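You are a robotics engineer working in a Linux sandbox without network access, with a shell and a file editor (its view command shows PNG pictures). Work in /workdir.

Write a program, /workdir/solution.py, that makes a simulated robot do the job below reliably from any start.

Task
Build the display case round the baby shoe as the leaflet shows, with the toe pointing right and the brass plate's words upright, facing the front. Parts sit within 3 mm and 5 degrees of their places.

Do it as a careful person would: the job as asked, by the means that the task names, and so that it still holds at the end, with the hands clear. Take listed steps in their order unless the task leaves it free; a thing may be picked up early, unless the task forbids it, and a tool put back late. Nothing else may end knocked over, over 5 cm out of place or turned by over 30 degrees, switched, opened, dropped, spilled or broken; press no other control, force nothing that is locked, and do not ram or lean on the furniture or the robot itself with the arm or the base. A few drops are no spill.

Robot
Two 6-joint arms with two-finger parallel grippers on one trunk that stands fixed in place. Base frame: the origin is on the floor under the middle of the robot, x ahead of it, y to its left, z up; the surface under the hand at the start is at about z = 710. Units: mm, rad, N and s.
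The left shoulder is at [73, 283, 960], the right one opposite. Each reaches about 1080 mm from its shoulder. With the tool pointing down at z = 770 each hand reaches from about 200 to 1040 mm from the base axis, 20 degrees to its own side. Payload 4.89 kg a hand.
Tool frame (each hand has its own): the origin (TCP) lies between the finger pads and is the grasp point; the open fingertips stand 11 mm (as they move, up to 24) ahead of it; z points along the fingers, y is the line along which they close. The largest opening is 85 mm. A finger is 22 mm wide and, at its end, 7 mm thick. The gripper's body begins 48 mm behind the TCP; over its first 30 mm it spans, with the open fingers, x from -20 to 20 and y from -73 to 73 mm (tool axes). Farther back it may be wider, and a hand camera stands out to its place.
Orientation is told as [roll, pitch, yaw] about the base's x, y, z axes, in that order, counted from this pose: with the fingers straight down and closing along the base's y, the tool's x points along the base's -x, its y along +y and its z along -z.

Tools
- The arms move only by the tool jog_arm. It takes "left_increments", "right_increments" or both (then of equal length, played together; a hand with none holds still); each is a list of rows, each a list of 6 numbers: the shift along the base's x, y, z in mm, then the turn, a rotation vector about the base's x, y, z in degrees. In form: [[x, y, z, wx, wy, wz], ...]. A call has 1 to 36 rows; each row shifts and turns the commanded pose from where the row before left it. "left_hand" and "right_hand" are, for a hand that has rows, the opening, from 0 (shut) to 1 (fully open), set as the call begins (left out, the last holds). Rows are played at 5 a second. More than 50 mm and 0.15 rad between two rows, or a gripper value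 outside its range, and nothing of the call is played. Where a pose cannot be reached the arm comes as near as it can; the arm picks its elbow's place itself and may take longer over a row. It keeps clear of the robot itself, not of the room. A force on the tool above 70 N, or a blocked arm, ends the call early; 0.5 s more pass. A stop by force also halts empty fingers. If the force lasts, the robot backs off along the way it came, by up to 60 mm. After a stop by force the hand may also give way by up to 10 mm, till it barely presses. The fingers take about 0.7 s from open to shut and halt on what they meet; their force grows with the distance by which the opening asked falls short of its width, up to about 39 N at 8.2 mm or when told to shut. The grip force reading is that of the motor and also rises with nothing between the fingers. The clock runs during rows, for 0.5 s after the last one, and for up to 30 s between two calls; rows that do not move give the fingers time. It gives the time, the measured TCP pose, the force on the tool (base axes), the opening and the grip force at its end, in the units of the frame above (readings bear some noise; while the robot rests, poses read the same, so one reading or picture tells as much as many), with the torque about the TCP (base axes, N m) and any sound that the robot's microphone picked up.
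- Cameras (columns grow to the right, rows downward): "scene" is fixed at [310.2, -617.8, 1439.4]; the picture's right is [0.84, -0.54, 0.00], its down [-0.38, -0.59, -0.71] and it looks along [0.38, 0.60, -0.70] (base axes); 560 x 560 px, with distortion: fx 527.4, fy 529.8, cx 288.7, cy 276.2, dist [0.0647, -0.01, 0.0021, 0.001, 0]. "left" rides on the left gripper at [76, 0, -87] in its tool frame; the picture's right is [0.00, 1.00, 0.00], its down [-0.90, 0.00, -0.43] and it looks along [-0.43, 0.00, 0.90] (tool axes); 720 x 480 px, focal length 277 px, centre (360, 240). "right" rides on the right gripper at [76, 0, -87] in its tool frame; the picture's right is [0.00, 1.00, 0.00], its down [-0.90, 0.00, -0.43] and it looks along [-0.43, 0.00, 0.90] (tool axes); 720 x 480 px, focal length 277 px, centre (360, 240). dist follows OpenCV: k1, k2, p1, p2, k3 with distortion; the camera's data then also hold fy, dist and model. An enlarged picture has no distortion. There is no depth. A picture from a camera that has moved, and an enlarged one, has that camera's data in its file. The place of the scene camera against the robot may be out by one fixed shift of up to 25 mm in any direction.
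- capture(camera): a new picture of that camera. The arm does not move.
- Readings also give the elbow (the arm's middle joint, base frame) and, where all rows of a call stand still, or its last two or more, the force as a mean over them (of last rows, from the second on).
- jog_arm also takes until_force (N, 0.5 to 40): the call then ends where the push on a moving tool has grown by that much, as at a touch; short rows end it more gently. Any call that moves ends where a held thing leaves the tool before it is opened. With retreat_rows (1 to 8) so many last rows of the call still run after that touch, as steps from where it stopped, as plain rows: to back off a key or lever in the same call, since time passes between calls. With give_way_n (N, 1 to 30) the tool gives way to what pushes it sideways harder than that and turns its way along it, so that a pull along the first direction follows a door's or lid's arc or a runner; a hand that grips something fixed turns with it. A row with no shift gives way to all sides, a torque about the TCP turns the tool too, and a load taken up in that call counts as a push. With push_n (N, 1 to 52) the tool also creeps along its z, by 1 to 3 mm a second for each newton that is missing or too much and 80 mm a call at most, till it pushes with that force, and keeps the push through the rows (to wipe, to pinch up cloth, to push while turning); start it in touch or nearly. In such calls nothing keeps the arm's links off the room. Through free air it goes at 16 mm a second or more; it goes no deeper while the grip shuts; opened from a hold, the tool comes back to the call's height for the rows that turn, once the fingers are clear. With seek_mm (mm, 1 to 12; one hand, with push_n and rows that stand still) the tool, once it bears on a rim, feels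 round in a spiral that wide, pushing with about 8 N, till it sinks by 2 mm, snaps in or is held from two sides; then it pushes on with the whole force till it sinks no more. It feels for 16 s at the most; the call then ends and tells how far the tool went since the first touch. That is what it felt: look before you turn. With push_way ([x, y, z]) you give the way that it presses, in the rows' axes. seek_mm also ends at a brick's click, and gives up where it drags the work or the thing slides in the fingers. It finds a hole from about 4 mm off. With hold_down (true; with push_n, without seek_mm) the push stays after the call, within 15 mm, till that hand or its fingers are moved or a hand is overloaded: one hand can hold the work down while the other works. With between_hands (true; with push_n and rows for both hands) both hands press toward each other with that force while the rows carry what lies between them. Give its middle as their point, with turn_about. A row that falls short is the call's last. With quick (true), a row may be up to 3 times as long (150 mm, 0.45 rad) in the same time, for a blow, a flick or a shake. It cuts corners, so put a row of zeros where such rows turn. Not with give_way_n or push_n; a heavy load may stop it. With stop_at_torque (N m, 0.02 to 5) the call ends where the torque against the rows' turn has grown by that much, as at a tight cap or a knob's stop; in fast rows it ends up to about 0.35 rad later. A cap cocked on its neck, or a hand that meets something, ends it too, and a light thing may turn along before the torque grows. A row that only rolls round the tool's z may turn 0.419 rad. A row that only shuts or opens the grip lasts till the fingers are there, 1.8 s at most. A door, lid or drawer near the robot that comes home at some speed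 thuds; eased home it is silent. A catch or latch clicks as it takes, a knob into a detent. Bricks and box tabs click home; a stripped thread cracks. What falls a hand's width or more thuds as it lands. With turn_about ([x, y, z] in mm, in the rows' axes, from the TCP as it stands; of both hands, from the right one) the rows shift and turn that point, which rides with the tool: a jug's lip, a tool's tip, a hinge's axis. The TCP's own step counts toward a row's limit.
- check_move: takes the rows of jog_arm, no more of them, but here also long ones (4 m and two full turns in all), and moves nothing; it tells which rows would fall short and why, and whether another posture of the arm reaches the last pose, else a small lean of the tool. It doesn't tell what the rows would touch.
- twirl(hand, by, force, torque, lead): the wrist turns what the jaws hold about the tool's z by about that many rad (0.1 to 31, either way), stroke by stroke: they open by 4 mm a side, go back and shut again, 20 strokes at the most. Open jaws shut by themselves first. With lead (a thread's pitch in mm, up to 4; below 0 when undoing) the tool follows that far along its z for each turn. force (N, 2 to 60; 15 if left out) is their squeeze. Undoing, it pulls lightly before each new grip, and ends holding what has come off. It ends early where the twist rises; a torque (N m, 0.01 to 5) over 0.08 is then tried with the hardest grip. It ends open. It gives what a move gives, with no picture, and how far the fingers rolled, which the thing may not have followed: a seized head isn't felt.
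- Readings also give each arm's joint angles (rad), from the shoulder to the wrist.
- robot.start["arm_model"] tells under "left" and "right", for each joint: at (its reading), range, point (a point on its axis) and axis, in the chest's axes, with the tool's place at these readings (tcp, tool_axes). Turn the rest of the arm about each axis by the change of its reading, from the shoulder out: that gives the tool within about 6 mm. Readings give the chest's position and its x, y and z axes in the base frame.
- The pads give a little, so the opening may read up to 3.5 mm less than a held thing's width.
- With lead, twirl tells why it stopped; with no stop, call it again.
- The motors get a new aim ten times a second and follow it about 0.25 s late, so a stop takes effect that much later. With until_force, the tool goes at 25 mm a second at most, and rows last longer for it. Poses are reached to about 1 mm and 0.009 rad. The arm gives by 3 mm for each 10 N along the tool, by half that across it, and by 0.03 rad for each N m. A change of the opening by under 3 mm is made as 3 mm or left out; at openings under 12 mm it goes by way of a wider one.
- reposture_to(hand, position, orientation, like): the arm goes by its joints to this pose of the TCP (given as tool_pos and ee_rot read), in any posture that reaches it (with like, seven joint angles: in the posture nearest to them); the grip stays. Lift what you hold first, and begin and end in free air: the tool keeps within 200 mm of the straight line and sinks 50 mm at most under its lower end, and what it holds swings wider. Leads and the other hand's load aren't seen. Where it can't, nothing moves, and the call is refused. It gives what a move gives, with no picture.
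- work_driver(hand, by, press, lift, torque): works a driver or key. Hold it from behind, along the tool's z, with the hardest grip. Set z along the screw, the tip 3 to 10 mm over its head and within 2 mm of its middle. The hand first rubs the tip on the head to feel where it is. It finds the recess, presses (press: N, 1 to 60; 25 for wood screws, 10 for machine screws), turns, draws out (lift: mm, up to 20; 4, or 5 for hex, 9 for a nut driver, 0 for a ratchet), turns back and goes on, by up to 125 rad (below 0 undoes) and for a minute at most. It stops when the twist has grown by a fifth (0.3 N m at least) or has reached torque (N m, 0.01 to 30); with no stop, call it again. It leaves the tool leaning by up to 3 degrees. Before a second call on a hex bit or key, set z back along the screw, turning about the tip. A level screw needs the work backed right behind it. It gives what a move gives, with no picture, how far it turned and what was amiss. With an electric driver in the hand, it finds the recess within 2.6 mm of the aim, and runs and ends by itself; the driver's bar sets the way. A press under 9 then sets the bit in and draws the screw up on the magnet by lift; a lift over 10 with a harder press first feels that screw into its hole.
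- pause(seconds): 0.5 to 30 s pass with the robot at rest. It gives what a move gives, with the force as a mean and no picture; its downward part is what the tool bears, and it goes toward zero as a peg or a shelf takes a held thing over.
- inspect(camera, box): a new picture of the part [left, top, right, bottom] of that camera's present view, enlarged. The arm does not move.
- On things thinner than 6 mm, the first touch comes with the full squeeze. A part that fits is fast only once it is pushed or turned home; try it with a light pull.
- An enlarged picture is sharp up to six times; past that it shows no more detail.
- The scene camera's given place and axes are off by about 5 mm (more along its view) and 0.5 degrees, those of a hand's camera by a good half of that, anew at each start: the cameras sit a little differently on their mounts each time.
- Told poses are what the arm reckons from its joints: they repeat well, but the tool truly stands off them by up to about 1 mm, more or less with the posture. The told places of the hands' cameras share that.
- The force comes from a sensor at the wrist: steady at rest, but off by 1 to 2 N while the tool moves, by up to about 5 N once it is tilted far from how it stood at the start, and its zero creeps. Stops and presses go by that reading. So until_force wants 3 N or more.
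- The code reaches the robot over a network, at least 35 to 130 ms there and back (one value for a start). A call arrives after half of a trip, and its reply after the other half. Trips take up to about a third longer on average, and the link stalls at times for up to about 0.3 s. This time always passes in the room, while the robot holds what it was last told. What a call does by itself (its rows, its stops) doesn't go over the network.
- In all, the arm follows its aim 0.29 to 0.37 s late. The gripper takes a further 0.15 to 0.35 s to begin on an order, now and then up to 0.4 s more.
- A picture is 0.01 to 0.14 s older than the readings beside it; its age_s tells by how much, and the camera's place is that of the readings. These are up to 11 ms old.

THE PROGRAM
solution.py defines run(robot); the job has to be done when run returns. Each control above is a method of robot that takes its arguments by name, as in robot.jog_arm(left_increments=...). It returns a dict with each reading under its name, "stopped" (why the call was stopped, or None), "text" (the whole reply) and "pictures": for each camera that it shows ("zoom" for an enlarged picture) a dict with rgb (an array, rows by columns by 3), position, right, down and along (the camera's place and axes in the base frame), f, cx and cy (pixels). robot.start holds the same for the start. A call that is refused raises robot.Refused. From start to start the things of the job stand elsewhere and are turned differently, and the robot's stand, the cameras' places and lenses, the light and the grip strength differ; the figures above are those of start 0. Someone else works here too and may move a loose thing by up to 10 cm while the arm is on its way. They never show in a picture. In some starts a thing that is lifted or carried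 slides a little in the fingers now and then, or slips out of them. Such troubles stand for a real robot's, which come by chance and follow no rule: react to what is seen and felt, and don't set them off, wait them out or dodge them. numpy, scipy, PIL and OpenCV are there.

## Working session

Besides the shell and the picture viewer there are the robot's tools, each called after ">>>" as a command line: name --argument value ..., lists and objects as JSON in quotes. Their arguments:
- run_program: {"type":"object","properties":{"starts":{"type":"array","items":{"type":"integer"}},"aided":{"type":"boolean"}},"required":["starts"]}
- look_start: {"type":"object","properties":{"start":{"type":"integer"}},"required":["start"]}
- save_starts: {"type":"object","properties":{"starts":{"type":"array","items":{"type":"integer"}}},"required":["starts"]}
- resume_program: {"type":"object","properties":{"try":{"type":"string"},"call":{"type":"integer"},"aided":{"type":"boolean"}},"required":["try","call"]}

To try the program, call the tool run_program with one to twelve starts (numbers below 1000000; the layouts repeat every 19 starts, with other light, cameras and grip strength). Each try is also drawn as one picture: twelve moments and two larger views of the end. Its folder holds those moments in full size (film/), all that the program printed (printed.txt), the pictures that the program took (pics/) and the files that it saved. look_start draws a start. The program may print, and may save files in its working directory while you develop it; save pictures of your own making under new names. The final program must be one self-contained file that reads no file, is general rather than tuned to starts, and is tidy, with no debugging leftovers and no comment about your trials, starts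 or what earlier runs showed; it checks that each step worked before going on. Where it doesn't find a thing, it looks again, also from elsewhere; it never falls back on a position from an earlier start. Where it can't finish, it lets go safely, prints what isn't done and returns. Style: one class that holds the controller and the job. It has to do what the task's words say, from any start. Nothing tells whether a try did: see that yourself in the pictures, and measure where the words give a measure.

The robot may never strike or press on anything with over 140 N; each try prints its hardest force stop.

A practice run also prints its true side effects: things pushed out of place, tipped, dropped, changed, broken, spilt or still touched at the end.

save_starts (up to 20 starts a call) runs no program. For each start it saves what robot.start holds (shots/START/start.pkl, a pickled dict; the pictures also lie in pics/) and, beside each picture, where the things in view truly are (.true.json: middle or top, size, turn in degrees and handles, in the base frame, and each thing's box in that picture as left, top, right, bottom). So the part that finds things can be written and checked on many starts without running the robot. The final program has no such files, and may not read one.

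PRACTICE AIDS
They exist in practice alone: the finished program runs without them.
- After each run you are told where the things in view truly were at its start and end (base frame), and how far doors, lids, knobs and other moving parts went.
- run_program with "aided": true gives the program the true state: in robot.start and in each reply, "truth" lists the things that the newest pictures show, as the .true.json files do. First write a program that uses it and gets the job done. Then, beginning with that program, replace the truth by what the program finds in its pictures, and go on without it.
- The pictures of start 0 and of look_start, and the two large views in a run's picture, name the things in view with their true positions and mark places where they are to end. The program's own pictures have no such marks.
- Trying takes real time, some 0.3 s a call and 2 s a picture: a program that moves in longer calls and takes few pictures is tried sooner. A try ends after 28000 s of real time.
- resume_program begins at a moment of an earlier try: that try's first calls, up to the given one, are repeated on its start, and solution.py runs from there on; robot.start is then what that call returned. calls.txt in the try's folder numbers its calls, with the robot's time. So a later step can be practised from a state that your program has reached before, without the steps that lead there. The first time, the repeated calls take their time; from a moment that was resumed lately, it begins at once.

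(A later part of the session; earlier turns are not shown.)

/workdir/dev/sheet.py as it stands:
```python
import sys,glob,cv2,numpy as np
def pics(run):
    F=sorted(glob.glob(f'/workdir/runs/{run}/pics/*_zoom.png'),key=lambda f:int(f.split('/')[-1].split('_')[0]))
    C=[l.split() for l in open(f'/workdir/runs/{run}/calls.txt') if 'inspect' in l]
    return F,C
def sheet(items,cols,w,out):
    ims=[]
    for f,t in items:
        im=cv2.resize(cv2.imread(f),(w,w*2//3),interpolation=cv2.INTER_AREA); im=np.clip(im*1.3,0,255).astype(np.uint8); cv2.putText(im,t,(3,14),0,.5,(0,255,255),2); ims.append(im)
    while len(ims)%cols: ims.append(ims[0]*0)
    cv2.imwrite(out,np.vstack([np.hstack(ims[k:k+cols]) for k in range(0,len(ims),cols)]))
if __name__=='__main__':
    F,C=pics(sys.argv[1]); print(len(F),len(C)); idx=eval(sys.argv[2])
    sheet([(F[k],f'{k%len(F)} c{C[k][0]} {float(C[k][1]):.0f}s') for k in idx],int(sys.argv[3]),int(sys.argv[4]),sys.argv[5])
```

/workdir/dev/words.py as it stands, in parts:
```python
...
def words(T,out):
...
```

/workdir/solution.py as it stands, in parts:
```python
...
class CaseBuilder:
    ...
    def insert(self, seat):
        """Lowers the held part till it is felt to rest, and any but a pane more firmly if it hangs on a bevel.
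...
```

View /workdir/dev/a.png

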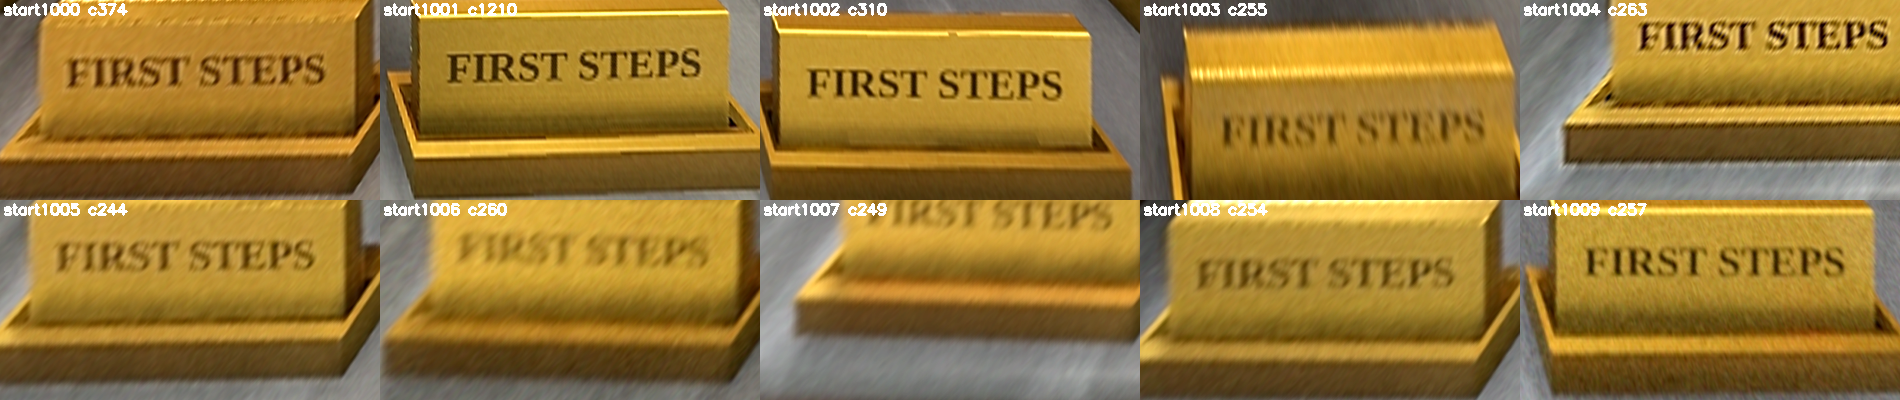

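View /workdir/dev/b.png

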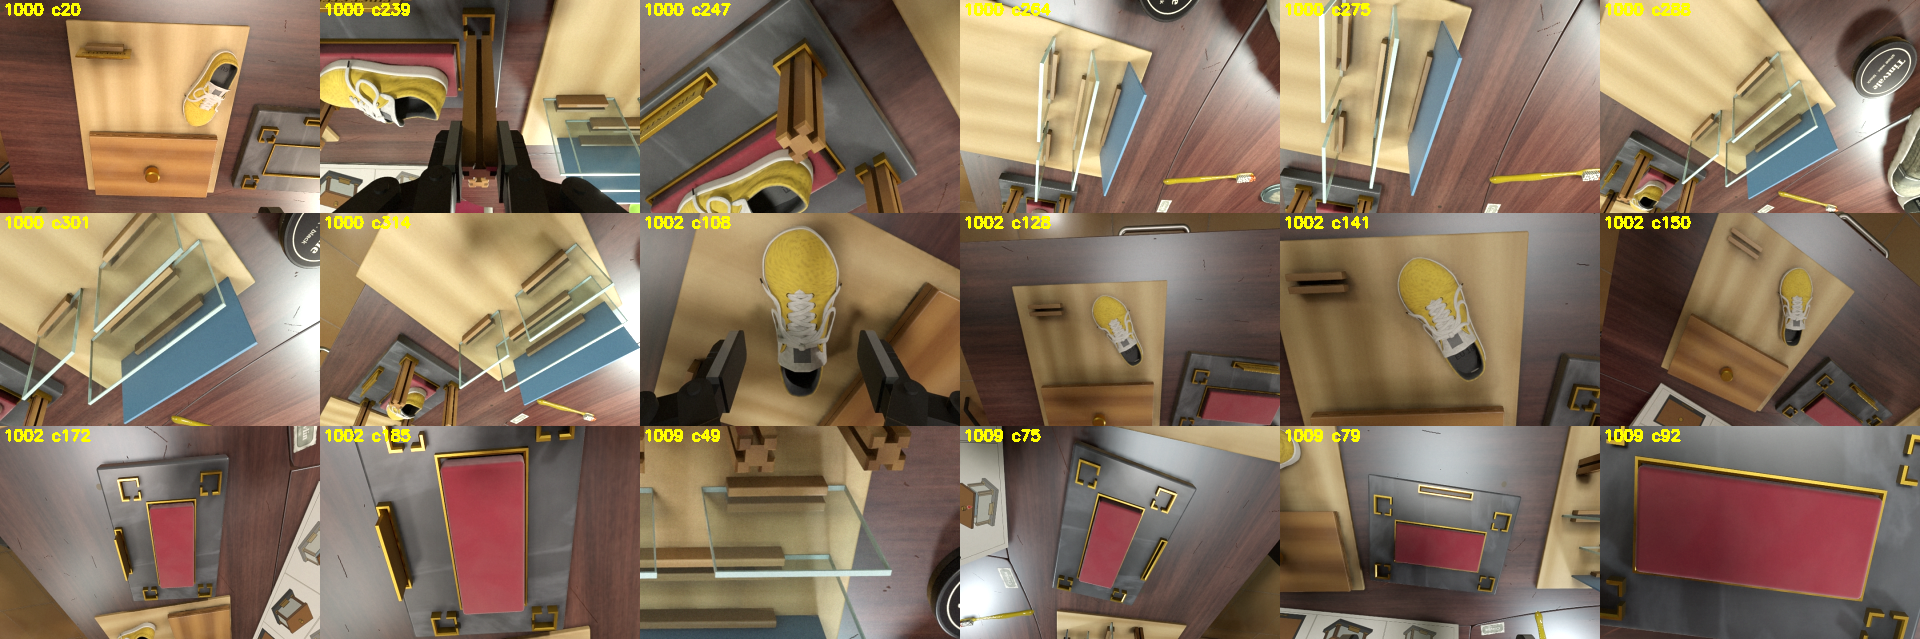

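>>> run_program --starts '[1010,1011,1012,1013,1014,1015,1016,1017,1018]'

```text
start 1010: the program ran to its end; ended at 926 s after 476 calls; force stops 0; side effects: none; picture: runs/041_start1010/film.png
truly, at the start (base frame, mm): stone plinth middle [828.0, -59.0, 727.0], turned -92.0 degrees; felt pad middle [703.0, 191.0, 727.0], turned -92.0 degrees; baby shoe middle [701.0, -241.0, 743.0], turned -161.0 degrees; corner post middle [778.0, 313.0, 768.0], turned -92.0 degrees; corner post middle [776.0, 254.0, 768.0], turned -92.0 degrees; corner post middle [773.0, 194.0, 768.0], turned -92.0 degrees; corner post middle [771.0, 134.0, 768.0], turned -92.0 degrees; back panel middle [940.0, 237.0, 767.0], turned -92.0 degrees; long pane middle [890.0, 239.0, 767.0], turned -92.0 degrees; short pane middle [842.0, 281.0, 767.0], turned -92.0 degrees; short pane middle [837.0, 161.0, 767.0], turned -92.0 degrees; case lid middle [855.0, -336.0, 741.0], turned -94.0 degrees; brass plate middle [656.0, -393.0, 734.0], turned -94.0 degrees; case lid board middle [775.0, -331.0, 722.0], turned -94.0 degrees; pane board middle [815.0, 222.0, 722.0], turned -92.0 degrees; right desk drawer middle [737.0, -225.0, 615.0], slid to 0.0 (shut 0.0, open 260.0)
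truly, at the end (base frame, mm): stone plinth middle [796.0, -57.0, 727.0], turned -93.0 degrees; felt pad middle [805.0, -58.0, 743.0], turned 87.0 degrees; baby shoe middle [805.0, -57.0, 777.0], turned -93.0 degrees; corner post middle [759.0, 33.0, 784.0], turned -93.0 degrees; corner post middle [750.0, -143.0, 784.0], turned -93.0 degrees; corner post middle [859.0, 29.0, 784.0], turned -93.0 degrees; corner post middle [851.0, -148.0, 784.0], turned -93.0 degrees; back panel middle [855.0, -60.0, 783.0], turned -93.0 degrees; long pane middle [754.0, -55.0, 783.0], turned -93.0 degrees; short pane middle [809.0, 31.0, 783.0], turned -2.0 degrees; short pane middle [801.0, -145.0, 783.0], turned -3.0 degrees; case lid middle [805.0, -57.0, 845.0], turned -93.0 degrees; brass plate middle [726.0, -54.0, 750.0], turned -93.0 degrees
truly, parts that move: right desk drawer slides from 0 (shut) to 260 (open) mm: 0 at the start, 0 to 0 on the way, 0 at the end; left desk drawer slides from 0 (shut) to 260 (open) mm: 0 at the start, 0 to 0 on the way, 0 at the end

start 1011: the program ran to its end; ended at 771 s after 392 calls; force stops 0; side effects: none; picture: runs/041_start1011/film.png
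truly, at the start (base frame, mm): stone plinth middle [756.0, -40.0, 727.0], turned -88.0 degrees; felt pad middle [601.0, 213.0, 727.0], turned -88.0 degrees; baby shoe middle [635.0, -277.0, 743.0], turned -2.0 degrees; corner post middle [668.0, 340.0, 768.0], turned -88.0 degrees; corner post middle [669.0, 280.0, 768.0], turned -88.0 degrees; corner post middle [671.0, 220.0, 768.0], turned -88.0 degrees; corner post middle [673.0, 160.0, 768.0], turned -88.0 degrees; back panel middle [835.0, 275.0, 767.0], turned -88.0 degrees; long pane middle [785.0, 273.0, 767.0], turned -88.0 degrees; short pane middle [734.0, 312.0, 767.0], turned -88.0 degrees; short pane middle [737.0, 192.0, 767.0], turned -88.0 degrees; case lid middle [789.0, -294.0, 741.0], turned -83.0 degrees; brass plate middle [604.0, -388.0, 734.0], turned -83.0 degrees; pane board middle [710.0, 251.0, 722.0], turned -88.0 degrees; case lid board middle [710.0, -304.0, 722.0], turned -83.0 degrees; left desk drawer middle [650.0, 299.0, 615.0], slid to 0.0 (shut 0.0, open 260.0)
truly, at the end (base frame, mm): stone plinth middle [756.0, -40.0, 727.0], turned -88.0 degrees; felt pad middle [764.0, -40.0, 743.0], turned -88.0 degrees; baby shoe middle [764.0, -41.0, 777.0], turned -87.0 degrees; corner post middle [711.0, 47.0, 784.0], turned -88.0 degrees; corner post middle [716.0, -130.0, 784.0], turned -88.0 degrees; corner post middle [811.0, 49.0, 784.0], turned -89.0 degrees; corner post middle [817.0, -127.0, 784.0], turned -88.0 degrees; back panel middle [814.0, -39.0, 783.0], turned -88.0 degrees; long pane middle [713.0, -42.0, 783.0], turned -88.0 degrees; short pane middle [760.0, 48.0, 783.0], turned 2.0 degrees; short pane middle [767.0, -129.0, 783.0], turned 2.0 degrees; case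 lid middle [764.0, -40.0, 845.0], turned -88.0 degrees; brass plate middle [686.0, -43.0, 750.0], turned -88.0 degrees
truly, parts that move: left desk drawer slides from 0 (shut) to 260 (open) mm: 0 at the start, 0 to 0 on the way, 0 at the end; right desk drawer slides from 0 (shut) to 260 (open) mm: 0 at the start, 0 to 0 on the way, 0 at the end

start 1012: the program ran to its end; ended at 835 s after 412 calls; force stops 0; side effects: none; picture: runs/041_start1012/film.png
truly, at the start (base frame, mm): stone plinth middle [817.0, -20.0, 727.0], turned -85.0 degrees; felt pad middle [668.0, 240.0, 727.0], turned -92.0 degrees; baby shoe middle [705.0, -254.0, 743.0], turned -66.0 degrees; corner post middle [742.0, 363.0, 768.0], turned -92.0 degrees; corner post middle [740.0, 303.0, 768.0], turned -92.0 degrees; corner post middle [738.0, 243.0, 768.0], turned -92.0 degrees; corner post middle [736.0, 183.0, 768.0], turned -92.0 degrees; back panel middle [905.0, 287.0, 767.0], turned -92.0 degrees; long pane middle [855.0, 289.0, 767.0], turned -92.0 degrees; short pane middle [806.0, 331.0, 767.0], turned -92.0 degrees; short pane middle [802.0, 211.0, 767.0], turned -92.0 degrees; case lid middle [834.0, -291.0, 741.0], turned -90.0 degrees; brass plate middle [639.0, -361.0, 734.0], turned -90.0 degrees; pane board middle [779.0, 271.0, 722.0], turned -92.0 degrees; black tin lid middle [888.0, 465.0, 727.0], turned -94.0 degrees; black polish tin middle [888.0, 465.0, 719.0], turned -94.0 degrees
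truly, at the end (base frame, mm): stone plinth middle [806.0, -20.0, 727.0], turned -85.0 degrees; felt pad middle [814.0, -20.0, 743.0], turned -85.0 degrees; baby shoe middle [814.0, -20.0, 777.0], turned -85.0 degrees; corner post middle [758.0, 64.0, 784.0], turned -85.0 degrees; corner post middle [772.0, -112.0, 784.0], turned -85.0 degrees; corner post middle [857.0, 72.0, 784.0], turned -85.0 degrees; corner post middle [872.0, -104.0, 784.0], turned -85.0 degrees; back panel middle [864.0, -16.0, 783.0], turned -85.0 degrees; long pane middle [765.0, -24.0, 783.0], turned -85.0 degrees; short pane middle [808.0, 67.0, 783.0], turned 4.0 degrees; short pane middle [822.0, -108.0, 783.0], turned 5.0 degrees; case lid middle [815.0, -20.0, 845.0], turned -85.0 degrees; brass plate middle [736.0, -26.0, 750.0], turned -85.0 degrees
truly, parts that move: right desk drawer slides from 0 (shut) to 260 (open) mm: 0 at the start, 0 to 0 on the way, 0 at the end; left desk drawer slides from 0 (shut) to 260 (open) mm: 0 at the start, 0 to 0 on the way, 0 at the end

start 1013: the program ran to its end; ended at 991 s after 514 calls; force stops 0; side effects: none; picture: runs/041_start1013/film.png
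truly, at the start (base frame, mm): stone plinth middle [735.0, -106.0, 727.0], turned -89.0 degrees; felt pad middle [597.0, 138.0, 727.0], turned -89.0 degrees; baby shoe middle [653.0, -327.0, 743.0], turned -50.0 degrees; corner post middle [665.0, 264.0, 768.0], turned -89.0 degrees; corner post middle [666.0, 204.0, 768.0], turned -89.0 degrees; corner post middle [667.0, 144.0, 768.0], turned -89.0 degrees; corner post middle [668.0, 84.0, 768.0], turned -89.0 degrees; back panel middle [831.0, 196.0, 767.0], turned -89.0 degrees; long pane middle [781.0, 195.0, 767.0], turned -89.0 degrees; short pane middle [731.0, 234.0, 767.0], turned -89.0 degrees; short pane middle [732.0, 114.0, 767.0], turned -89.0 degrees; case lid middle [789.0, -392.0, 741.0], turned -89.0 degrees; brass plate middle [596.0, -465.0, 734.0], turned -89.0 degrees; pane board middle [707.0, 174.0, 722.0], turned -89.0 degrees; black tin lid middle [792.0, 362.0, 727.0], turned -92.0 degrees; black polish tin middle [792.0, 362.0, 719.0], turned -92.0 degrees
truly, at the end (base frame, mm): stone plinth middle [735.0, -106.0, 727.0], turned -89.0 degrees; felt pad middle [743.0, -106.0, 743.0], turned -89.0 degrees; baby shoe middle [743.0, -105.0, 777.0], turned -90.0 degrees; corner post middle [692.0, -18.0, 784.0], turned -90.0 degrees; corner post middle [694.0, -194.0, 784.0], turned -88.0 degrees; corner post middle [792.0, -17.0, 784.0], turned -89.0 degrees; corner post middle [794.0, -193.0, 784.0], turned -89.0 degrees; back panel middle [793.0, -105.0, 783.0], turned -89.0 degrees; long pane middle [693.0, -106.0, 783.0], turned -89.0 degrees; short pane middle [742.0, -18.0, 783.0], turned 1.0 degrees; short pane middle [744.0, -193.0, 783.0], turned 0.0 degrees; case lid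 middle [743.0, -105.0, 845.0], turned -89.0 degrees; brass plate middle [665.0, -107.0, 750.0], turned -89.0 degrees; bar of soap middle [751.0, 511.0, 734.0], turned -82.0 degrees; case lid board middle [709.0, -393.0, 722.0], turned -89.0 degrees; soap dish middle [751.0, 511.0, 722.0], turned -82.0 degrees
truly, parts that move: right desk drawer slides from 0 (shut) to 260 (open) mm: 0 at the start, 0 to 0 on the way, 0 at the end; left desk drawer slides from 0 (shut) to 260 (open) mm: 0 at the start, 0 to 0 on the way, 0 at the end

start 1014: the program ran to its end; ended at 801 s after 419 calls; force stops 0; side effects: none; picture: runs/041_start1014/film.png
truly, at the start (base frame, mm): stone plinth middle [826.0, 116.0, 727.0], turned -91.0 degrees; felt pad middle [639.0, 359.0, 727.0], turned -84.0 degrees; baby shoe middle [735.0, -113.0, 743.0], turned 121.0 degrees; corner post middle [696.0, 491.0, 768.0], turned -84.0 degrees; corner post middle [702.0, 431.0, 768.0], turned -84.0 degrees; corner post middle [708.0, 371.0, 768.0], turned -84.0 degrees; corner post middle [714.0, 312.0, 768.0], turned -84.0 degrees; back panel middle [867.0, 437.0, 767.0], turned -84.0 degrees; long pane middle [817.0, 432.0, 767.0], turned -84.0 degrees; short pane middle [764.0, 467.0, 767.0], turned -84.0 degrees; short pane middle [776.0, 348.0, 767.0], turned -84.0 degrees; case lid middle [879.0, -144.0, 741.0], turned -84.0 degrees; brass plate middle [692.0, -233.0, 734.0], turned -84.0 degrees; case lid board middle [800.0, -152.0, 722.0], turned -84.0 degrees; pane board middle [745.0, 405.0, 722.0], turned -84.0 degrees; right desk drawer middle [731.0, -48.0, 615.0], slid to 0.0 (shut 0.0, open 260.0)
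truly, at the end (base frame, mm): stone plinth middle [755.0, 126.0, 727.0], turned -91.0 degrees; felt pad middle [763.0, 126.0, 743.0], turned -91.0 degrees; baby shoe middle [764.0, 125.0, 777.0], turned -91.0 degrees; corner post middle [714.0, 215.0, 784.0], turned -91.0 degrees; corner post middle [711.0, 38.0, 784.0], turned -91.0 degrees; corner post middle [815.0, 213.0, 784.0], turned -91.0 degrees; corner post middle [812.0, 36.0, 784.0], turned -91.0 degrees; back panel middle [813.0, 124.0, 783.0], turned -91.0 degrees; long pane middle [713.0, 125.0, 783.0], turned -91.0 degrees; short pane middle [765.0, 214.0, 783.0], turned -1.0 degrees; short pane middle [762.0, 37.0, 783.0], turned -1.0 degrees; case lid middle [763.0, 125.0, 845.0], turned -91.0 degrees; brass plate middle [685.0, 127.0, 750.0], turned -91.0 degrees
truly, parts that move: right desk drawer slides from 0 (shut) to 260 (open) mm: 0 at the start, 0 to 0 on the way, 0 at the end; left desk drawer slides from 0 (shut) to 260 (open) mm: 0 at the start, 0 to 0 on the way, 0 at the end

start 1015: the program ran to its end; ended at 1346 s after 658 calls; force stops 0; side effects: none; picture: runs/041_start1015/film.png
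truly, at the start (base frame, mm): stone plinth middle [820.0, -233.0, 727.0], turned -108.0 degrees; felt pad middle [690.0, 46.0, 727.0], turned -97.0 degrees; baby shoe middle [663.0, -397.0, 743.0], turned 166.0 degrees; corner post middle [774.0, 162.0, 768.0], turned -97.0 degrees; corner post middle [767.0, 102.0, 768.0], turned -97.0 degrees; corner post middle [760.0, 43.0, 768.0], turned -97.0 degrees; corner post middle [753.0, -17.0, 768.0], turned -97.0 degrees; back panel middle [930.0, 73.0, 767.0], turned -97.0 degrees; long pane middle [880.0, 79.0, 767.0], turned -97.0 degrees; short pane middle [835.0, 124.0, 767.0], turned -97.0 degrees; short pane middle [821.0, 5.0, 767.0], turned -97.0 degrees; case lid middle [817.0, -498.0, 741.0], turned -97.0 degrees; brass plate middle [615.0, -545.0, 734.0], turned -97.0 degrees; pane board middle [803.0, 68.0, 722.0], turned -97.0 degrees; black tin lid middle [898.0, 254.0, 727.0], turned -98.0 degrees; black polish tin middle [898.0, 254.0, 719.0], turned -98.0 degrees
truly, at the end (base frame, mm): stone plinth middle [688.0, -186.0, 727.0], turned -108.0 degrees; felt pad middle [695.0, -189.0, 743.0], turned -108.0 degrees; baby shoe middle [697.0, -189.0, 777.0], turned -108.0 degrees; corner post middle [675.0, -89.0, 784.0], turned -108.0 degrees; corner post middle [620.0, -257.0, 784.0], turned -108.0 degrees; corner post middle [770.0, -121.0, 784.0], turned -108.0 degrees; corner post middle [715.0, -288.0, 784.0], turned -108.0 degrees; back panel middle [742.0, -204.0, 783.0], turned -108.0 degrees; long pane middle [648.0, -173.0, 783.0], turned -108.0 degrees; short pane middle [702.0, 145.0, 719.0], turned -144.0 degrees; short pane middle [668.0, -272.0, 783.0], turned -18.0 degrees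; case lid middle [817.0, -498.0, 741.0], turned -97.0 degrees; brass plate middle [621.0, -164.0, 750.0], turned -108.0 degrees; case lid board middle [738.0, -488.0, 722.0], turned -97.0 degrees
truly, parts that move: right desk drawer slides from 0 (shut) to 260 (open) mm: 0 at the start, 0 to 0 on the way, 0 at the end; left desk drawer slides from 0 (shut) to 260 (open) mm: 0 at the start, 0 to 0 on the way, 0 at the end
Not fitted: left pane, lid. Last trouble: the left pane lies where no grip can take it.

start 1016: the program ran to its end; ended at 1478 s after 753 calls; force stops 0; side effects: none; picture: runs/041_start1016/film.png
truly, at the start (base frame, mm): stone plinth middle [874.0, 16.0, 727.0], turned -86.0 degrees; felt pad middle [714.0, 280.0, 727.0], turned -88.0 degrees; baby shoe middle [748.0, -194.0, 743.0], turned 39.0 degrees; corner post middle [781.0, 407.0, 768.0], turned -88.0 degrees; corner post middle [782.0, 347.0, 768.0], turned -88.0 degrees; corner post middle [784.0, 287.0, 768.0], turned -88.0 degrees; corner post middle [786.0, 227.0, 768.0], turned -88.0 degrees; back panel middle [948.0, 342.0, 767.0], turned -88.0 degrees; long pane middle [898.0, 341.0, 767.0], turned -88.0 degrees; short pane middle [846.0, 379.0, 767.0], turned -88.0 degrees; short pane middle [850.0, 259.0, 767.0], turned -88.0 degrees; case lid middle [916.0, -248.0, 741.0], turned -85.0 degrees; brass plate middle [727.0, -335.0, 734.0], turned -85.0 degrees; pane board middle [823.0, 318.0, 722.0], turned -88.0 degrees
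truly, at the end (base frame, mm): stone plinth middle [822.0, 18.0, 727.0], turned -86.0 degrees; felt pad middle [830.0, 18.0, 743.0], turned -86.0 degrees; baby shoe middle [831.0, 18.0, 777.0], turned -86.0 degrees; corner post middle [775.0, 103.0, 784.0], turned -86.0 degrees; corner post middle [786.0, -73.0, 784.0], turned -86.0 degrees; corner post middle [875.0, 109.0, 784.0], turned -86.0 degrees; corner post middle [886.0, -66.0, 784.0], turned -86.0 degrees; back panel middle [880.0, 21.0, 783.0], turned -86.0 degrees; long pane middle [780.0, 14.0, 783.0], turned -86.0 degrees; short pane middle [825.0, 106.0, 783.0], turned 4.0 degrees; short pane middle [835.0, -70.0, 783.0], turned 4.0 degrees; case lid middle [830.0, 18.0, 845.0], turned -86.0 degrees; brass plate middle [752.0, 13.0, 750.0], turned -86.0 degrees
truly, parts that move: right desk drawer slides from 0 (shut) to 260 (open) mm: 0 at the start, 0 to 0 on the way, 0 at the end; left desk drawer slides from 0 (shut) to 260 (open) mm: 0 at the start, 0 to 0 on the way, 0 at the end

start 1017: the program ran to its end; ended at 1094 s after 558 calls; force stops 0; side effects: none; picture: runs/041_start1017/film.png
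truly, at the start (base frame, mm): stone plinth middle [777.0, -108.0, 727.0], turned -95.0 degrees; felt pad middle [639.0, 168.0, 727.0], turned -96.0 degrees; baby shoe middle [622.0, -269.0, 743.0], turned -89.0 degrees; corner post middle [721.0, 286.0, 768.0], turned -96.0 degrees; corner post middle [715.0, 226.0, 768.0], turned -96.0 degrees; corner post middle [709.0, 166.0, 768.0], turned -96.0 degrees; corner post middle [703.0, 107.0, 768.0], turned -96.0 degrees; back panel middle [878.0, 199.0, 767.0], turned -96.0 degrees; long pane middle [828.0, 204.0, 767.0], turned -96.0 degrees; short pane middle [783.0, 249.0, 767.0], turned -96.0 degrees; short pane middle [770.0, 130.0, 767.0], turned -96.0 degrees; case lid middle [774.0, -373.0, 741.0], turned -96.0 degrees; brass plate middle [573.0, -423.0, 734.0], turned -96.0 degrees; case lid board middle [695.0, -365.0, 722.0], turned -96.0 degrees; pane board middle [752.0, 192.0, 722.0], turned -96.0 degrees; right desk drawer middle [648.0, -250.0, 615.0], slid to 0.0 (shut 0.0, open 260.0)
truly, at the end (base frame, mm): stone plinth middle [757.0, -105.0, 727.0], turned -95.0 degrees; felt pad middle [765.0, -106.0, 743.0], turned -95.0 degrees; baby shoe middle [765.0, -106.0, 777.0], turned -95.0 degrees; corner post middle [723.0, -14.0, 784.0], turned -95.0 degrees; corner post middle [707.0, -190.0, 784.0], turned -95.0 degrees; corner post middle [823.0, -23.0, 784.0], turned -96.0 degrees; corner post middle [807.0, -199.0, 784.0], turned -95.0 degrees; back panel middle [815.0, -111.0, 783.0], turned -95.0 degrees; long pane middle [715.0, -103.0, 783.0], turned -95.0 degrees; short pane middle [773.0, -18.0, 783.0], turned -5.0 degrees; short pane middle [757.0, -194.0, 783.0], turned -5.0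 degrees; case lid middle [766.0, -106.0, 845.0], turned -95.0 degrees; brass plate middle [687.0, -99.0, 750.0], turned -95.0 degrees; case lid board middle [695.0, -365.0, 722.0], turned -96.0 degrees
truly, parts that move: right desk drawer slides from 0 (shut) to 260 (open) mm: 0 at the start, 0 to 0 on the way, 0 at the end; left desk drawer slides from 0 (shut) to 260 (open) mm: 0 at the start, 0 to 0 on the way, 0 at the end

start 1018: the program ran to its end; ended at 799 s after 414 calls; force stops 0; side effects: none; picture: runs/041_start1018/film.png
truly, at the start (base frame, mm): stone plinth middle [783.0, 3.0, 727.0], turned -93.0 degrees; felt pad middle [662.0, 255.0, 727.0], turned -93.0 degrees; baby shoe middle [680.0, -196.0, 743.0], turned -65.0 degrees; corner post middle [738.0, 376.0, 768.0], turned -93.0 degrees; corner post middle [735.0, 316.0, 768.0], turned -93.0 degrees; corner post middle [732.0, 257.0, 768.0], turned -93.0 degrees; corner post middle [729.0, 197.0, 768.0], turned -93.0 degrees; back panel middle [899.0, 298.0, 767.0], turned -93.0 degrees; long pane middle [849.0, 300.0, 767.0], turned -93.0 degrees; short pane middle [801.0, 343.0, 767.0], turned -93.0 degrees; short pane middle [795.0, 223.0, 767.0], turned -93.0 degrees; case lid middle [810.0, -268.0, 741.0], turned -88.0 degrees; brass plate middle [617.0, -344.0, 734.0], turned -88.0 degrees; pane board middle [773.0, 284.0, 722.0], turned -93.0 degrees; black tin lid middle [862.0, 480.0, 727.0], turned -92.0 degrees; black polish tin middle [862.0, 480.0, 719.0], turned -92.0 degrees
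truly, at the end (base frame, mm): stone plinth middle [783.0, 3.0, 727.0], turned -93.0 degrees; felt pad middle [791.0, 3.0, 743.0], turned -93.0 degrees; baby shoe middle [792.0, 4.0, 777.0], turned -93.0 degrees; corner post middle [747.0, 94.0, 784.0], turned -93.0 degrees; corner post middle [737.0, -82.0, 784.0], turned -93.0 degrees; corner post middle [846.0, 88.0, 784.0], turned -93.0 degrees; corner post middle [837.0, -87.0, 784.0], turned -93.0 degrees; back panel middle [842.0, 0.0, 783.0], turned -93.0 degrees; long pane middle [742.0, 5.0, 783.0], turned -93.0 degrees; short pane middle [797.0, 91.0, 783.0], turned -3.0 degrees; short pane middle [787.0, -85.0, 783.0], turned -3.0 degrees; case lid middle [791.0, 3.0, 845.0], turned -93.0 degrees; brass plate middle [713.0, 7.0, 750.0], turned -93.0 degrees
truly, parts that move: right desk drawer slides from 0 (shut) to 260 (open) mm: 0 at the start, 0 to 0 on the way, 0 at the end; left desk drawer slides from 0 (shut) to 260 (open) mm: 0 at the start, 0 to 0 on the way, 0 at the end
```

```bash
cd /workdir; md5sum solution.py runs/041_start1015/solution.py; for d in runs/041_*; do echo "$d: $(head -3 $d/printed.txt)"; done; for r in 1010 1011 1012 1013 1014 1015 1016 1017 1018; do echo $r; awk '{printf "%s", ($4=="inspect"?"I":".")} NR%200==0{print ""} END{print ""}' runs/041_start$r/calls.txt; done; python - <<'E'
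import sys; sys.path.insert(0,'dev')
from words import *
words({f'041_start{1010+k}':t for k,t in enumerate([(726,-54,-93),(686,-43,-88),(736,-26,-85),(665,-107,-89),(685,127,-91),(621,-164,-108),(752,13,-86),(687,-99,-95),(713,7,-93)])},'/workdir/dev/a.png')
F,C=pics('041_start1015'); n=[int(c[0]) for c in C]
idx=[k for k in range(1,len(n)) if n[k]>330 and n[k]-n[k-1]>2]
idx=[min(k+1,len(n)-1) for k in idx]
sheet([(F[k],f'{k} c{C[k][0]} {float(C[k][1]):.0f}s') for k in idx[:36]],6,320,'dev/b.png')
E
```

```text
88fa90e4510ed0f76a295498bc857305  solution.py
88fa90e4510ed0f76a295498bc857305  runs/041_start1015/solution.py
runs/041_start1010: 
runs/041_start1011: 
runs/041_start1012: 
runs/041_start1013: 
runs/041_start1014: 
runs/041_start1015: Not fitted: left pane, lid. Last trouble: the left pane lies where no grip can take it.
runs/041_start1016: 
runs/041_start1017: 
runs/041_start1018: 
1010
...II.I.I.I.I.I.I.IIIIII..I.I.I.I.I.I.IIIIIIIIIII...I.I.....I...I.I..I.I.I.I.I.I..I.I.I.I.I.I...IIII...IIIIIIIIII...I...I.I......III.........II...I.I.......II.II..........III..I.I.......II.II...II.II.
.......II...I.I......III..........II..I.I......III........II..I.I......III......II..I.I......III......II..I.I.......II.II..............II..I.I.......II.II..............II..I.I.......II.II.............
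...II..I.I.......II.II................II...IIIIIIIII..I.I......II........II.
1011
...II.I.I.I.I.I.I.IIIIII..I.I.I.I.I.I.IIIIIIIIIII..I.I......III......II...I.I.......II.II........III..I.I.......II.II..........II...I.I......III......II..I.I......III...........II..I.I......III......I
I..I.I......III.......II..I.I.......II.II................II..I.I.......II.II..............II..I.I.......II.II..............II..I.I.......II.II..............II...IIIIIIIII..I.I......II......II.
1012
...II.I.I.I.I.I.I.IIIIII..I.I.I.I.I.I.IIIIIIIIIII...I.I.....I...I.I......III..........II...I.I.......II.II..........III..I.I.......II.II...II.II........II...I.I......III...........II..I.I......III....
..II..I.I......III......II..I.I......III......II..I.I.......II.II............II..I.I.......II.II................II..I.I.......II.II..............II..I.I.......II.II............II...IIIIIIIII..I.I.....
.II......II.
1013
...II.I.I.I.I.I.I.IIIIII..I.I.I.I.I.I.IIIIIIIIIII..I.I..I.I.I.I.I.I..I.I.I.I.I.I...IIII...IIIIIIIIII...I...I.I......III..III........II...I.I.......II.II......III..I.I.......II.II...II.II......II...I.I
......III.......II..I.I......III........II..I.I......III......II..I.I......III........II..I.I.......II.II..............II..I.I.......II.II................II..I.I.......II.II............II..I.I.......I
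I.II............II...IIIIIIIII..I.I...........I.I.I.I.I.I..I.I.I.I.I.I..II...I...IIIIIIIII..I.I......II........II.
1014
...II.I.I.I.I.I.I.IIIIII..I.I.I.I.I.I.IIIIIIIIIII..I.I.....I..I.I......III..........II...I.I.......II.II........III..I.I.......II.II...II.II........II...I.I......III......II..I.I......III......II..I.I
......III..........II..I.I......III......II..I.I.......II.II..............II..I.I.......II.II................II..I.I.......II.II................II..I.I.......II.II................II..IIIIIIIII...I.I..
....II..........II.
1015
...II.I.I.I.I.I.I.IIIIII..I.I.I.I.I.I.IIIIIIIIIII...I.I.....I...I.I......III........II...I.I.......II.II......III..I.I........II.II......II...I.I......III...........II..I.I......III........II..I.I....
..III.......II..I.I......III..........II..I.I.......II.II................II.........IIII..I.I.......II.II............II..I.I.......II.II............II..I.I...........I.I.I.I.I.I..I.I.I.I.I.I...II...II
...IIIIIIIII...I.I.I.I.I.I..I.I.I.I.I.I...II...II...IIIIIIIII...I.I.I.I.I.I..I.I.I.I.I.I...II...II...IIIIIIIII...I.I.I.I.I.I..I.I.I.I.I.I...II...II...IIIIIIIII...I.I.I.I.I.I..I.I.I.I.I.I...II...II...I
IIIIIIII...I.I.I.I.I.I..I.I.I.I.I.I...II...II...IIIIIIIII.
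1016
...II.I.I.I.I.I.I.IIIIII..I.I.I.I.I.I.IIIIIIIIIII..I.I.....I..I.I......III........II...I.I.......II.II......III..I.I...................I.I.I.I.I.I..I.I.I.I.I.I..III...IIIIIIIII..III...I.I.......II.II.
.....II...I.I...........I.I.I.I.I.I..I.I.I.I.I.I...II...IIIIIIIII..III..I.I......III......II..I.I......III..........II..I.I......III.........II..I.I......III...........II..I.I...........I.I.I.I.I.I..I
.I.I.I.I.I...II...IIIII..IIIIIII.........IIIII..I.I...........I.I.I.I.I.I..I.I.I.I.I.I...II...IIIII..IIIIIII..I.I.......II.II................II.........I.I....................I.I.I.I.I.I..I.I.I.I.I.I.
.IIIIIIII..I.I.......II.II............II..I.I.......II.II................II..I.I.......II.II..............II..IIIIIIIII...I.I......II......II..........I.
1017
...II.I.I.I.I.I.I.IIIIII..I.I.I.I.I.I.IIIIIIIIIII...I.I.....I...I.I......III..III....I.......I.I.I.I.I.I..I.I.I.I.I.I..IIII...IIIIIIIII...II..I.I...........I.I.I.I.I.I..I.I.I.I.I.I..IIII...IIIIIIIII..
.II..I.I.I.I.I.I..I.I.I.I.I.I..I.I.......II.II.......III..I.I.......II.II...II.II........II...I.I......III...........II..I.I......III..........II..I.I......III..........II..I.I......III.......II..I.I.
......II.II............II..I.I.......II.II................II..I.I.......II.II............II..I.I.......II.II............II...IIIIIIIII..I.I......II........II.
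1018
...II.I.I.I.I.I.I.IIIIII..I.I.I.I.I.I.IIIIIIIIIII..I.I......III..........II...I.I.......II.II..........III..I.I.......II.II...II.II......II...I.I......III......II..I.I......III......II..I.I......III..
........II..I.I......III.......II..I.I.......II.II................II..I.I.......II.II............II..I.I.......II.II............II..I.I.......II.II....II.II...II.II..............II..IIIIIIIII...I.I...
...II......II.
```

View /workdir/dev/a.png

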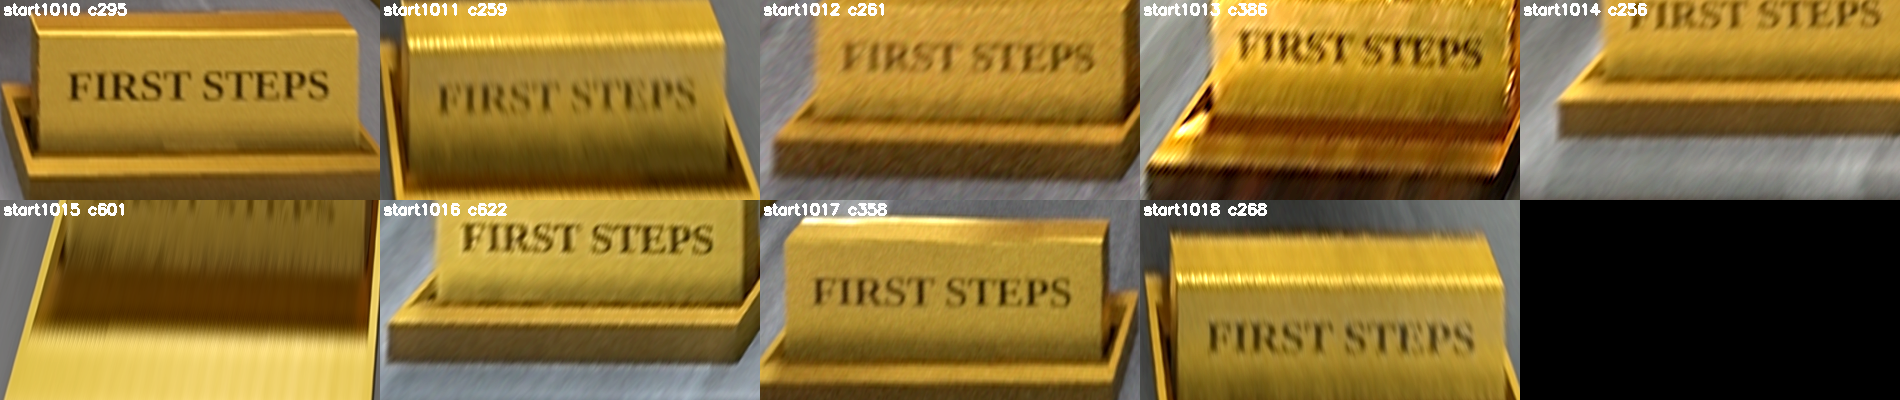

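View /workdir/dev/b.png

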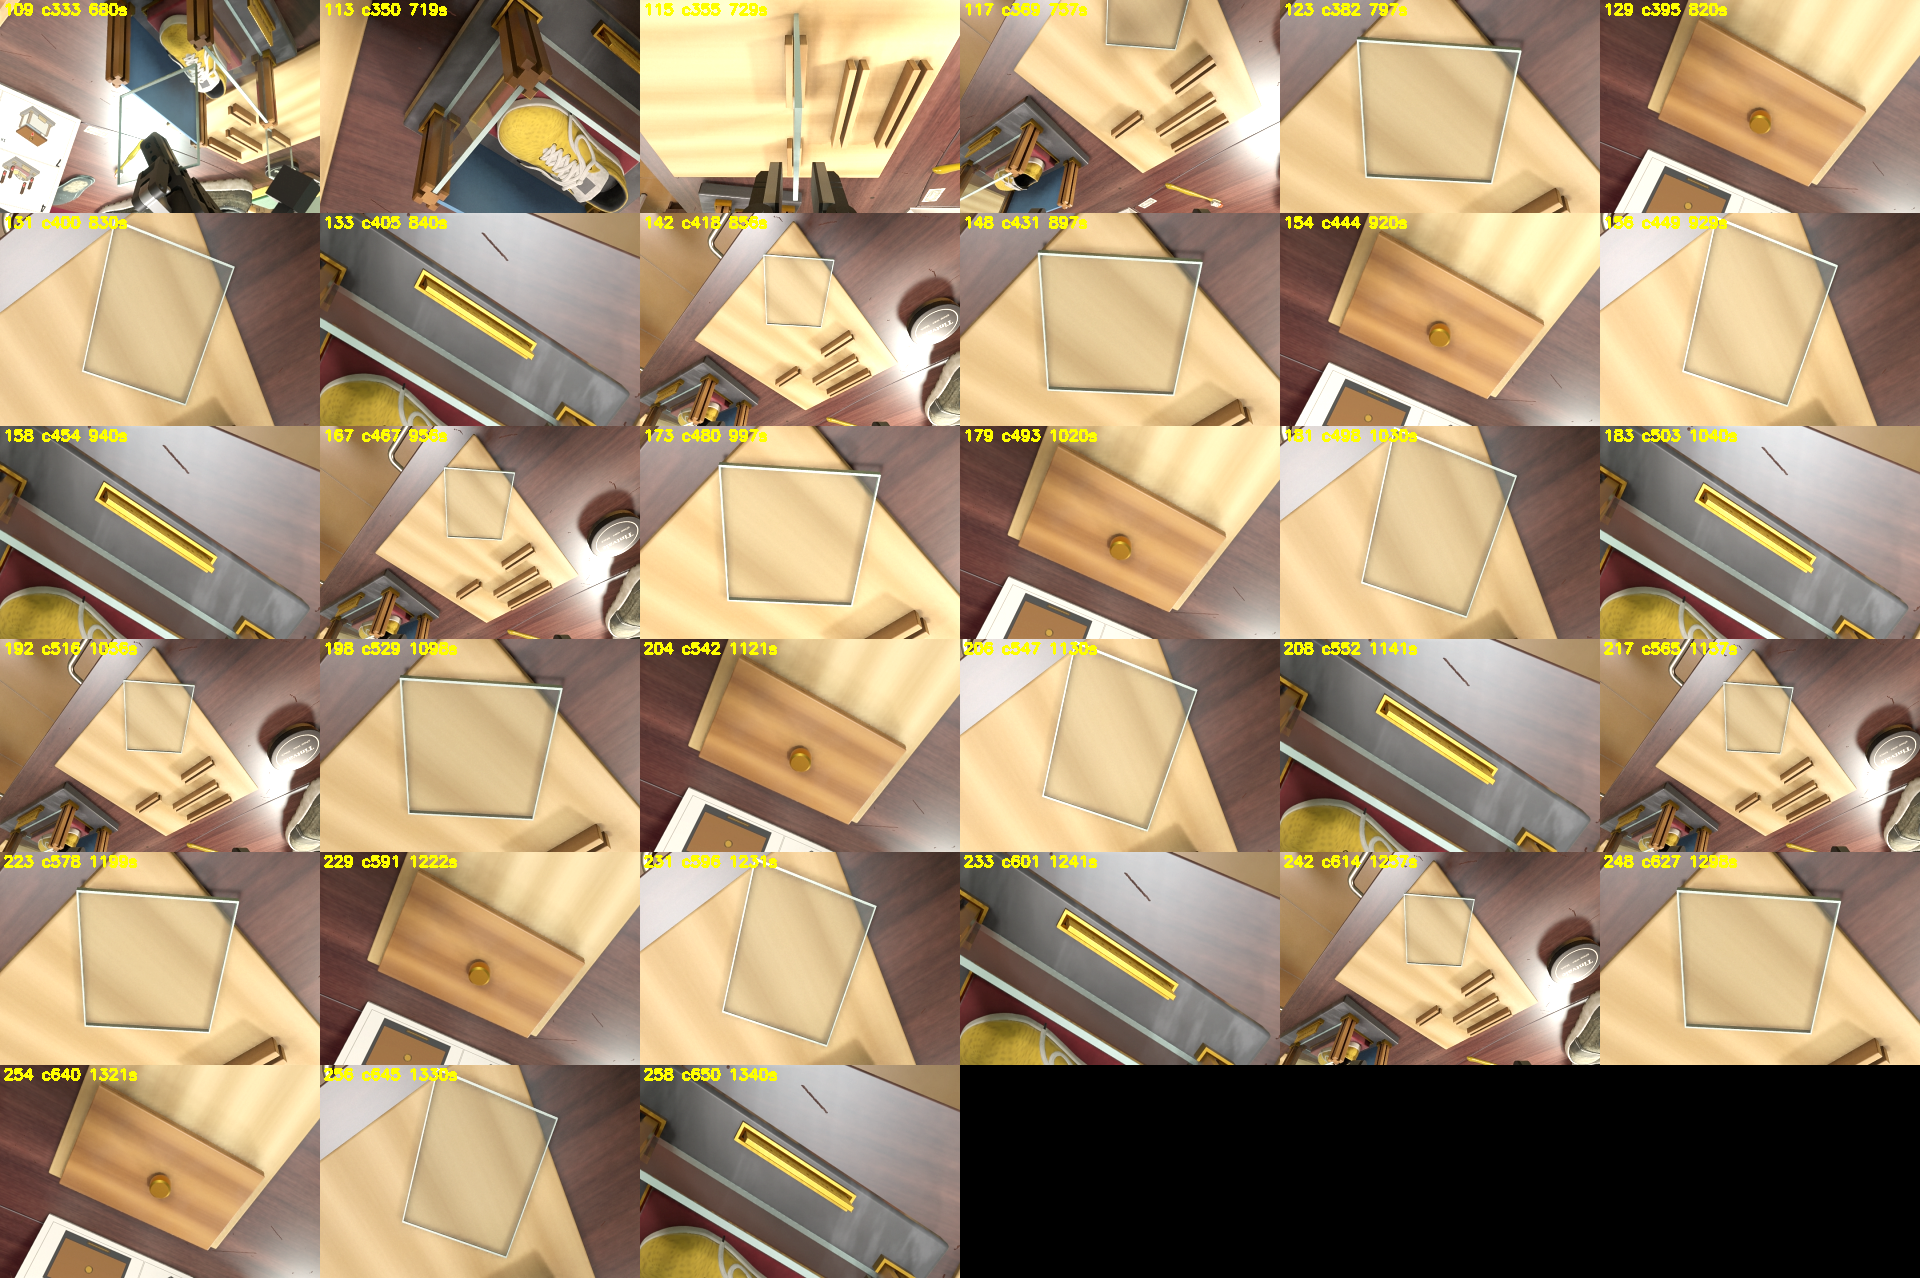

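```bash
cd /workdir && md5sum solution.py dev/final.py && wc -l solution.py && python -c "import ast;ast.parse(open('solution.py').read());print('ok')" && ls && cat dev/sheet.py && ls -dt */ | head; ls -t tries 2>/dev/null | head -30
```

```text
88fa90e4510ed0f76a295498bc857305  solution.py
88fa90e4510ed0f76a295498bc857305  dev/final.py
1767 solution.py
ok
__pycache__
dev
pics
runs
shots
solution.py
src
start0
import sys,glob,cv2,numpy as np
def pics(run):
    F=sorted(glob.glob(f'/workdir/runs/{run}/pics/*_zoom.png'),key=lambda f:int(f.split('/')[-1].split('_')[0]))
    C=[l.split() for l in open(f'/workdir/runs/{run}/calls.txt') if 'inspect' in l]
    return F,C
def sheet(items,cols,w,out):
    ims=[]
    for f,t in items:
        im=cv2.resize(cv2.imread(f),(w,w*2//3),interpolation=cv2.INTER_AREA); im=np.clip(im*1.3,0,255).astype(np.uint8); cv2.putText(im,t,(3,14),0,.5,(0,255,255),2); ims.append(im)
    while len(ims)%cols: ims.append(ims[0]*0)
    cv2.imwrite(out,np.vstack([np.hstack(ims[k:k+cols]) for k in range(0,len(ims),cols)]))
if __name__=='__main__':
    F,C=pics(sys.argv[1]); print(len(F),len(C)); idx=eval(sys.argv[2])
    sheet([(F[k],f'{k%len(F)} c{C[k][0]} {float(C[k][1]):.0f}s') for k in idx],int(sys.argv[3]),int(sys.argv[4]),sys.argv[5])
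runs/
dev/
__pycache__/
src/
shots/
pics/
start0/
```

```bash
cd /workdir && ls -t runs | head -22; for r in $(ls -t runs | head -19); do echo "== $r: calls $(wc -l < runs/$r/calls.txt) pics $(ls runs/$r/pics/*_zoom.png | wc -l)"; cat runs/$r/printed.txt | head -5; done
```

```text
041_start1016
041_start1015
041_start1017
041_start1013
041_start1010
041_start1012
041_start1018
041_start1014
041_start1011
040_start1001
040_start1000
040_start1002
040_start1009
040_start1008
040_start1006
040_start1004
040_start1007
040_start1005
040_start1003
039_start350
039_start341
039_start349
== 041_start1016: calls 753 pics 274
== 041_start1015: calls 658 pics 266
Not fitted: left pane, lid. Last trouble: the left pane lies where no grip can take it.
== 041_start1017: calls 558 pics 207
== 041_start1013: calls 514 pics 192
== 041_start1010: calls 476 pics 166
== 041_start1012: calls 412 pics 137
== 041_start1018: calls 414 pics 142
== 041_start1014: calls 419 pics 137
== 041_start1011: calls 392 pics 130
== 040_start1001: calls 1558 pics 583
== 040_start1000: calls 577 pics 202
== 040_start1002: calls 498 pics 171
== 040_start1009: calls 436 pics 157
== 040_start1008: calls 407 pics 133
== 040_start1006: calls 421 pics 140
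== 040_start1004: calls 416 pics 137
== 040_start1007: calls 404 pics 134
== 040_start1005: calls 397 pics 134
== 040_start1003: calls 384 pics 130
```

```bash
cd /workdir && head -c 1500 runs/041_start1016/calls.txt; echo; python dev/sheet.py 041_start1016 "list(range(10,274,4))" 9 220 /tmp/s1016.png; python dev/sheet.py 041_start1017 "list(range(8,116,2))" 9 220 /tmp/s1017.png; python dev/sheet.py 041_start1013 "list(range(144,192))" 8 240 /tmp/s1013.png
```

```text
1 3.5 s jog_arm
2 6.4 s jog_arm
3 7.8 s jog_arm
4 7.9 s inspect
5 8.1 s inspect
6 10.4 s jog_arm
7 10.4 s inspect
8 12.8 s jog_arm
9 12.9 s inspect
10 16.0 s jog_arm
11 16.1 s inspect
12 19.2 s jog_arm
13 19.3 s inspect
14 21.6 s jog_arm
15 21.6 s inspect
16 24.5 s jog_arm
17 24.6 s inspect
18 27.9 s jog_arm
19 28.0 s inspect
20 28.2 s inspect
21 28.4 s inspect
22 28.6 s inspect
23 28.7 s inspect
24 29.0 s inspect
25 32.3 s jog_arm
26 36.8 s jog_arm
27 36.9 s inspect
28 39.2 s jog_arm
29 39.5 s inspect
30 42.6 s jog_arm
31 42.6 s inspect
32 45.7 s jog_arm
33 45.8 s inspect
34 48.3 s jog_arm
35 48.3 s inspect
36 51.2 s jog_arm
37 51.3 s inspect
38 54.6 s jog_arm
39 54.7 s inspect
40 55.0 s inspect
41 55.1 s inspect
42 55.2 s inspect
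43 55.4 s inspect
44 55.6 s inspect
45 55.7 s inspect
46 55.9 s inspect
47 56.4 s inspect
48 56.7 s inspect
49 57.0 s inspect
50 61.4 s jog_arm
51 63.7 s jog_arm
52 63.7 s inspect
53 69.6 s jog_arm
54 69.7 s inspect
55 73.0 s jog_arm
56 75.0 s jog_arm
57 78.5 s jog_arm
58 80.8 s jog_arm
59 82.6 s jog_arm
60 82.7 s inspect
61 85.6 s jog_arm
62 87.9 s jog_arm
63 87.9 s inspect
64 93.5 s jog_arm
65 93.5 s inspect
66 94.8 s jog_arm
67 98.7 s jog_arm
68 101.0 s jog_arm
69 103.0 s jog_arm
70 108.4 s jog_arm
71 113.0 s jog_arm
72 113.1 s inspect
73 113.6 s inspect
74 113.8 s inspect
75 116.2 s jog_arm
76 117.5 s jog_arm
77 118.9 s jog_arm
78 122.1 s jog_arm
79 124.0 s jog_arm
80 126.3 s jog_arm
81 127.9 s jog_arm
82 131.2 s jog_arm
83 131.2 s inspect
84 1
274 274
207 207
192 192
```

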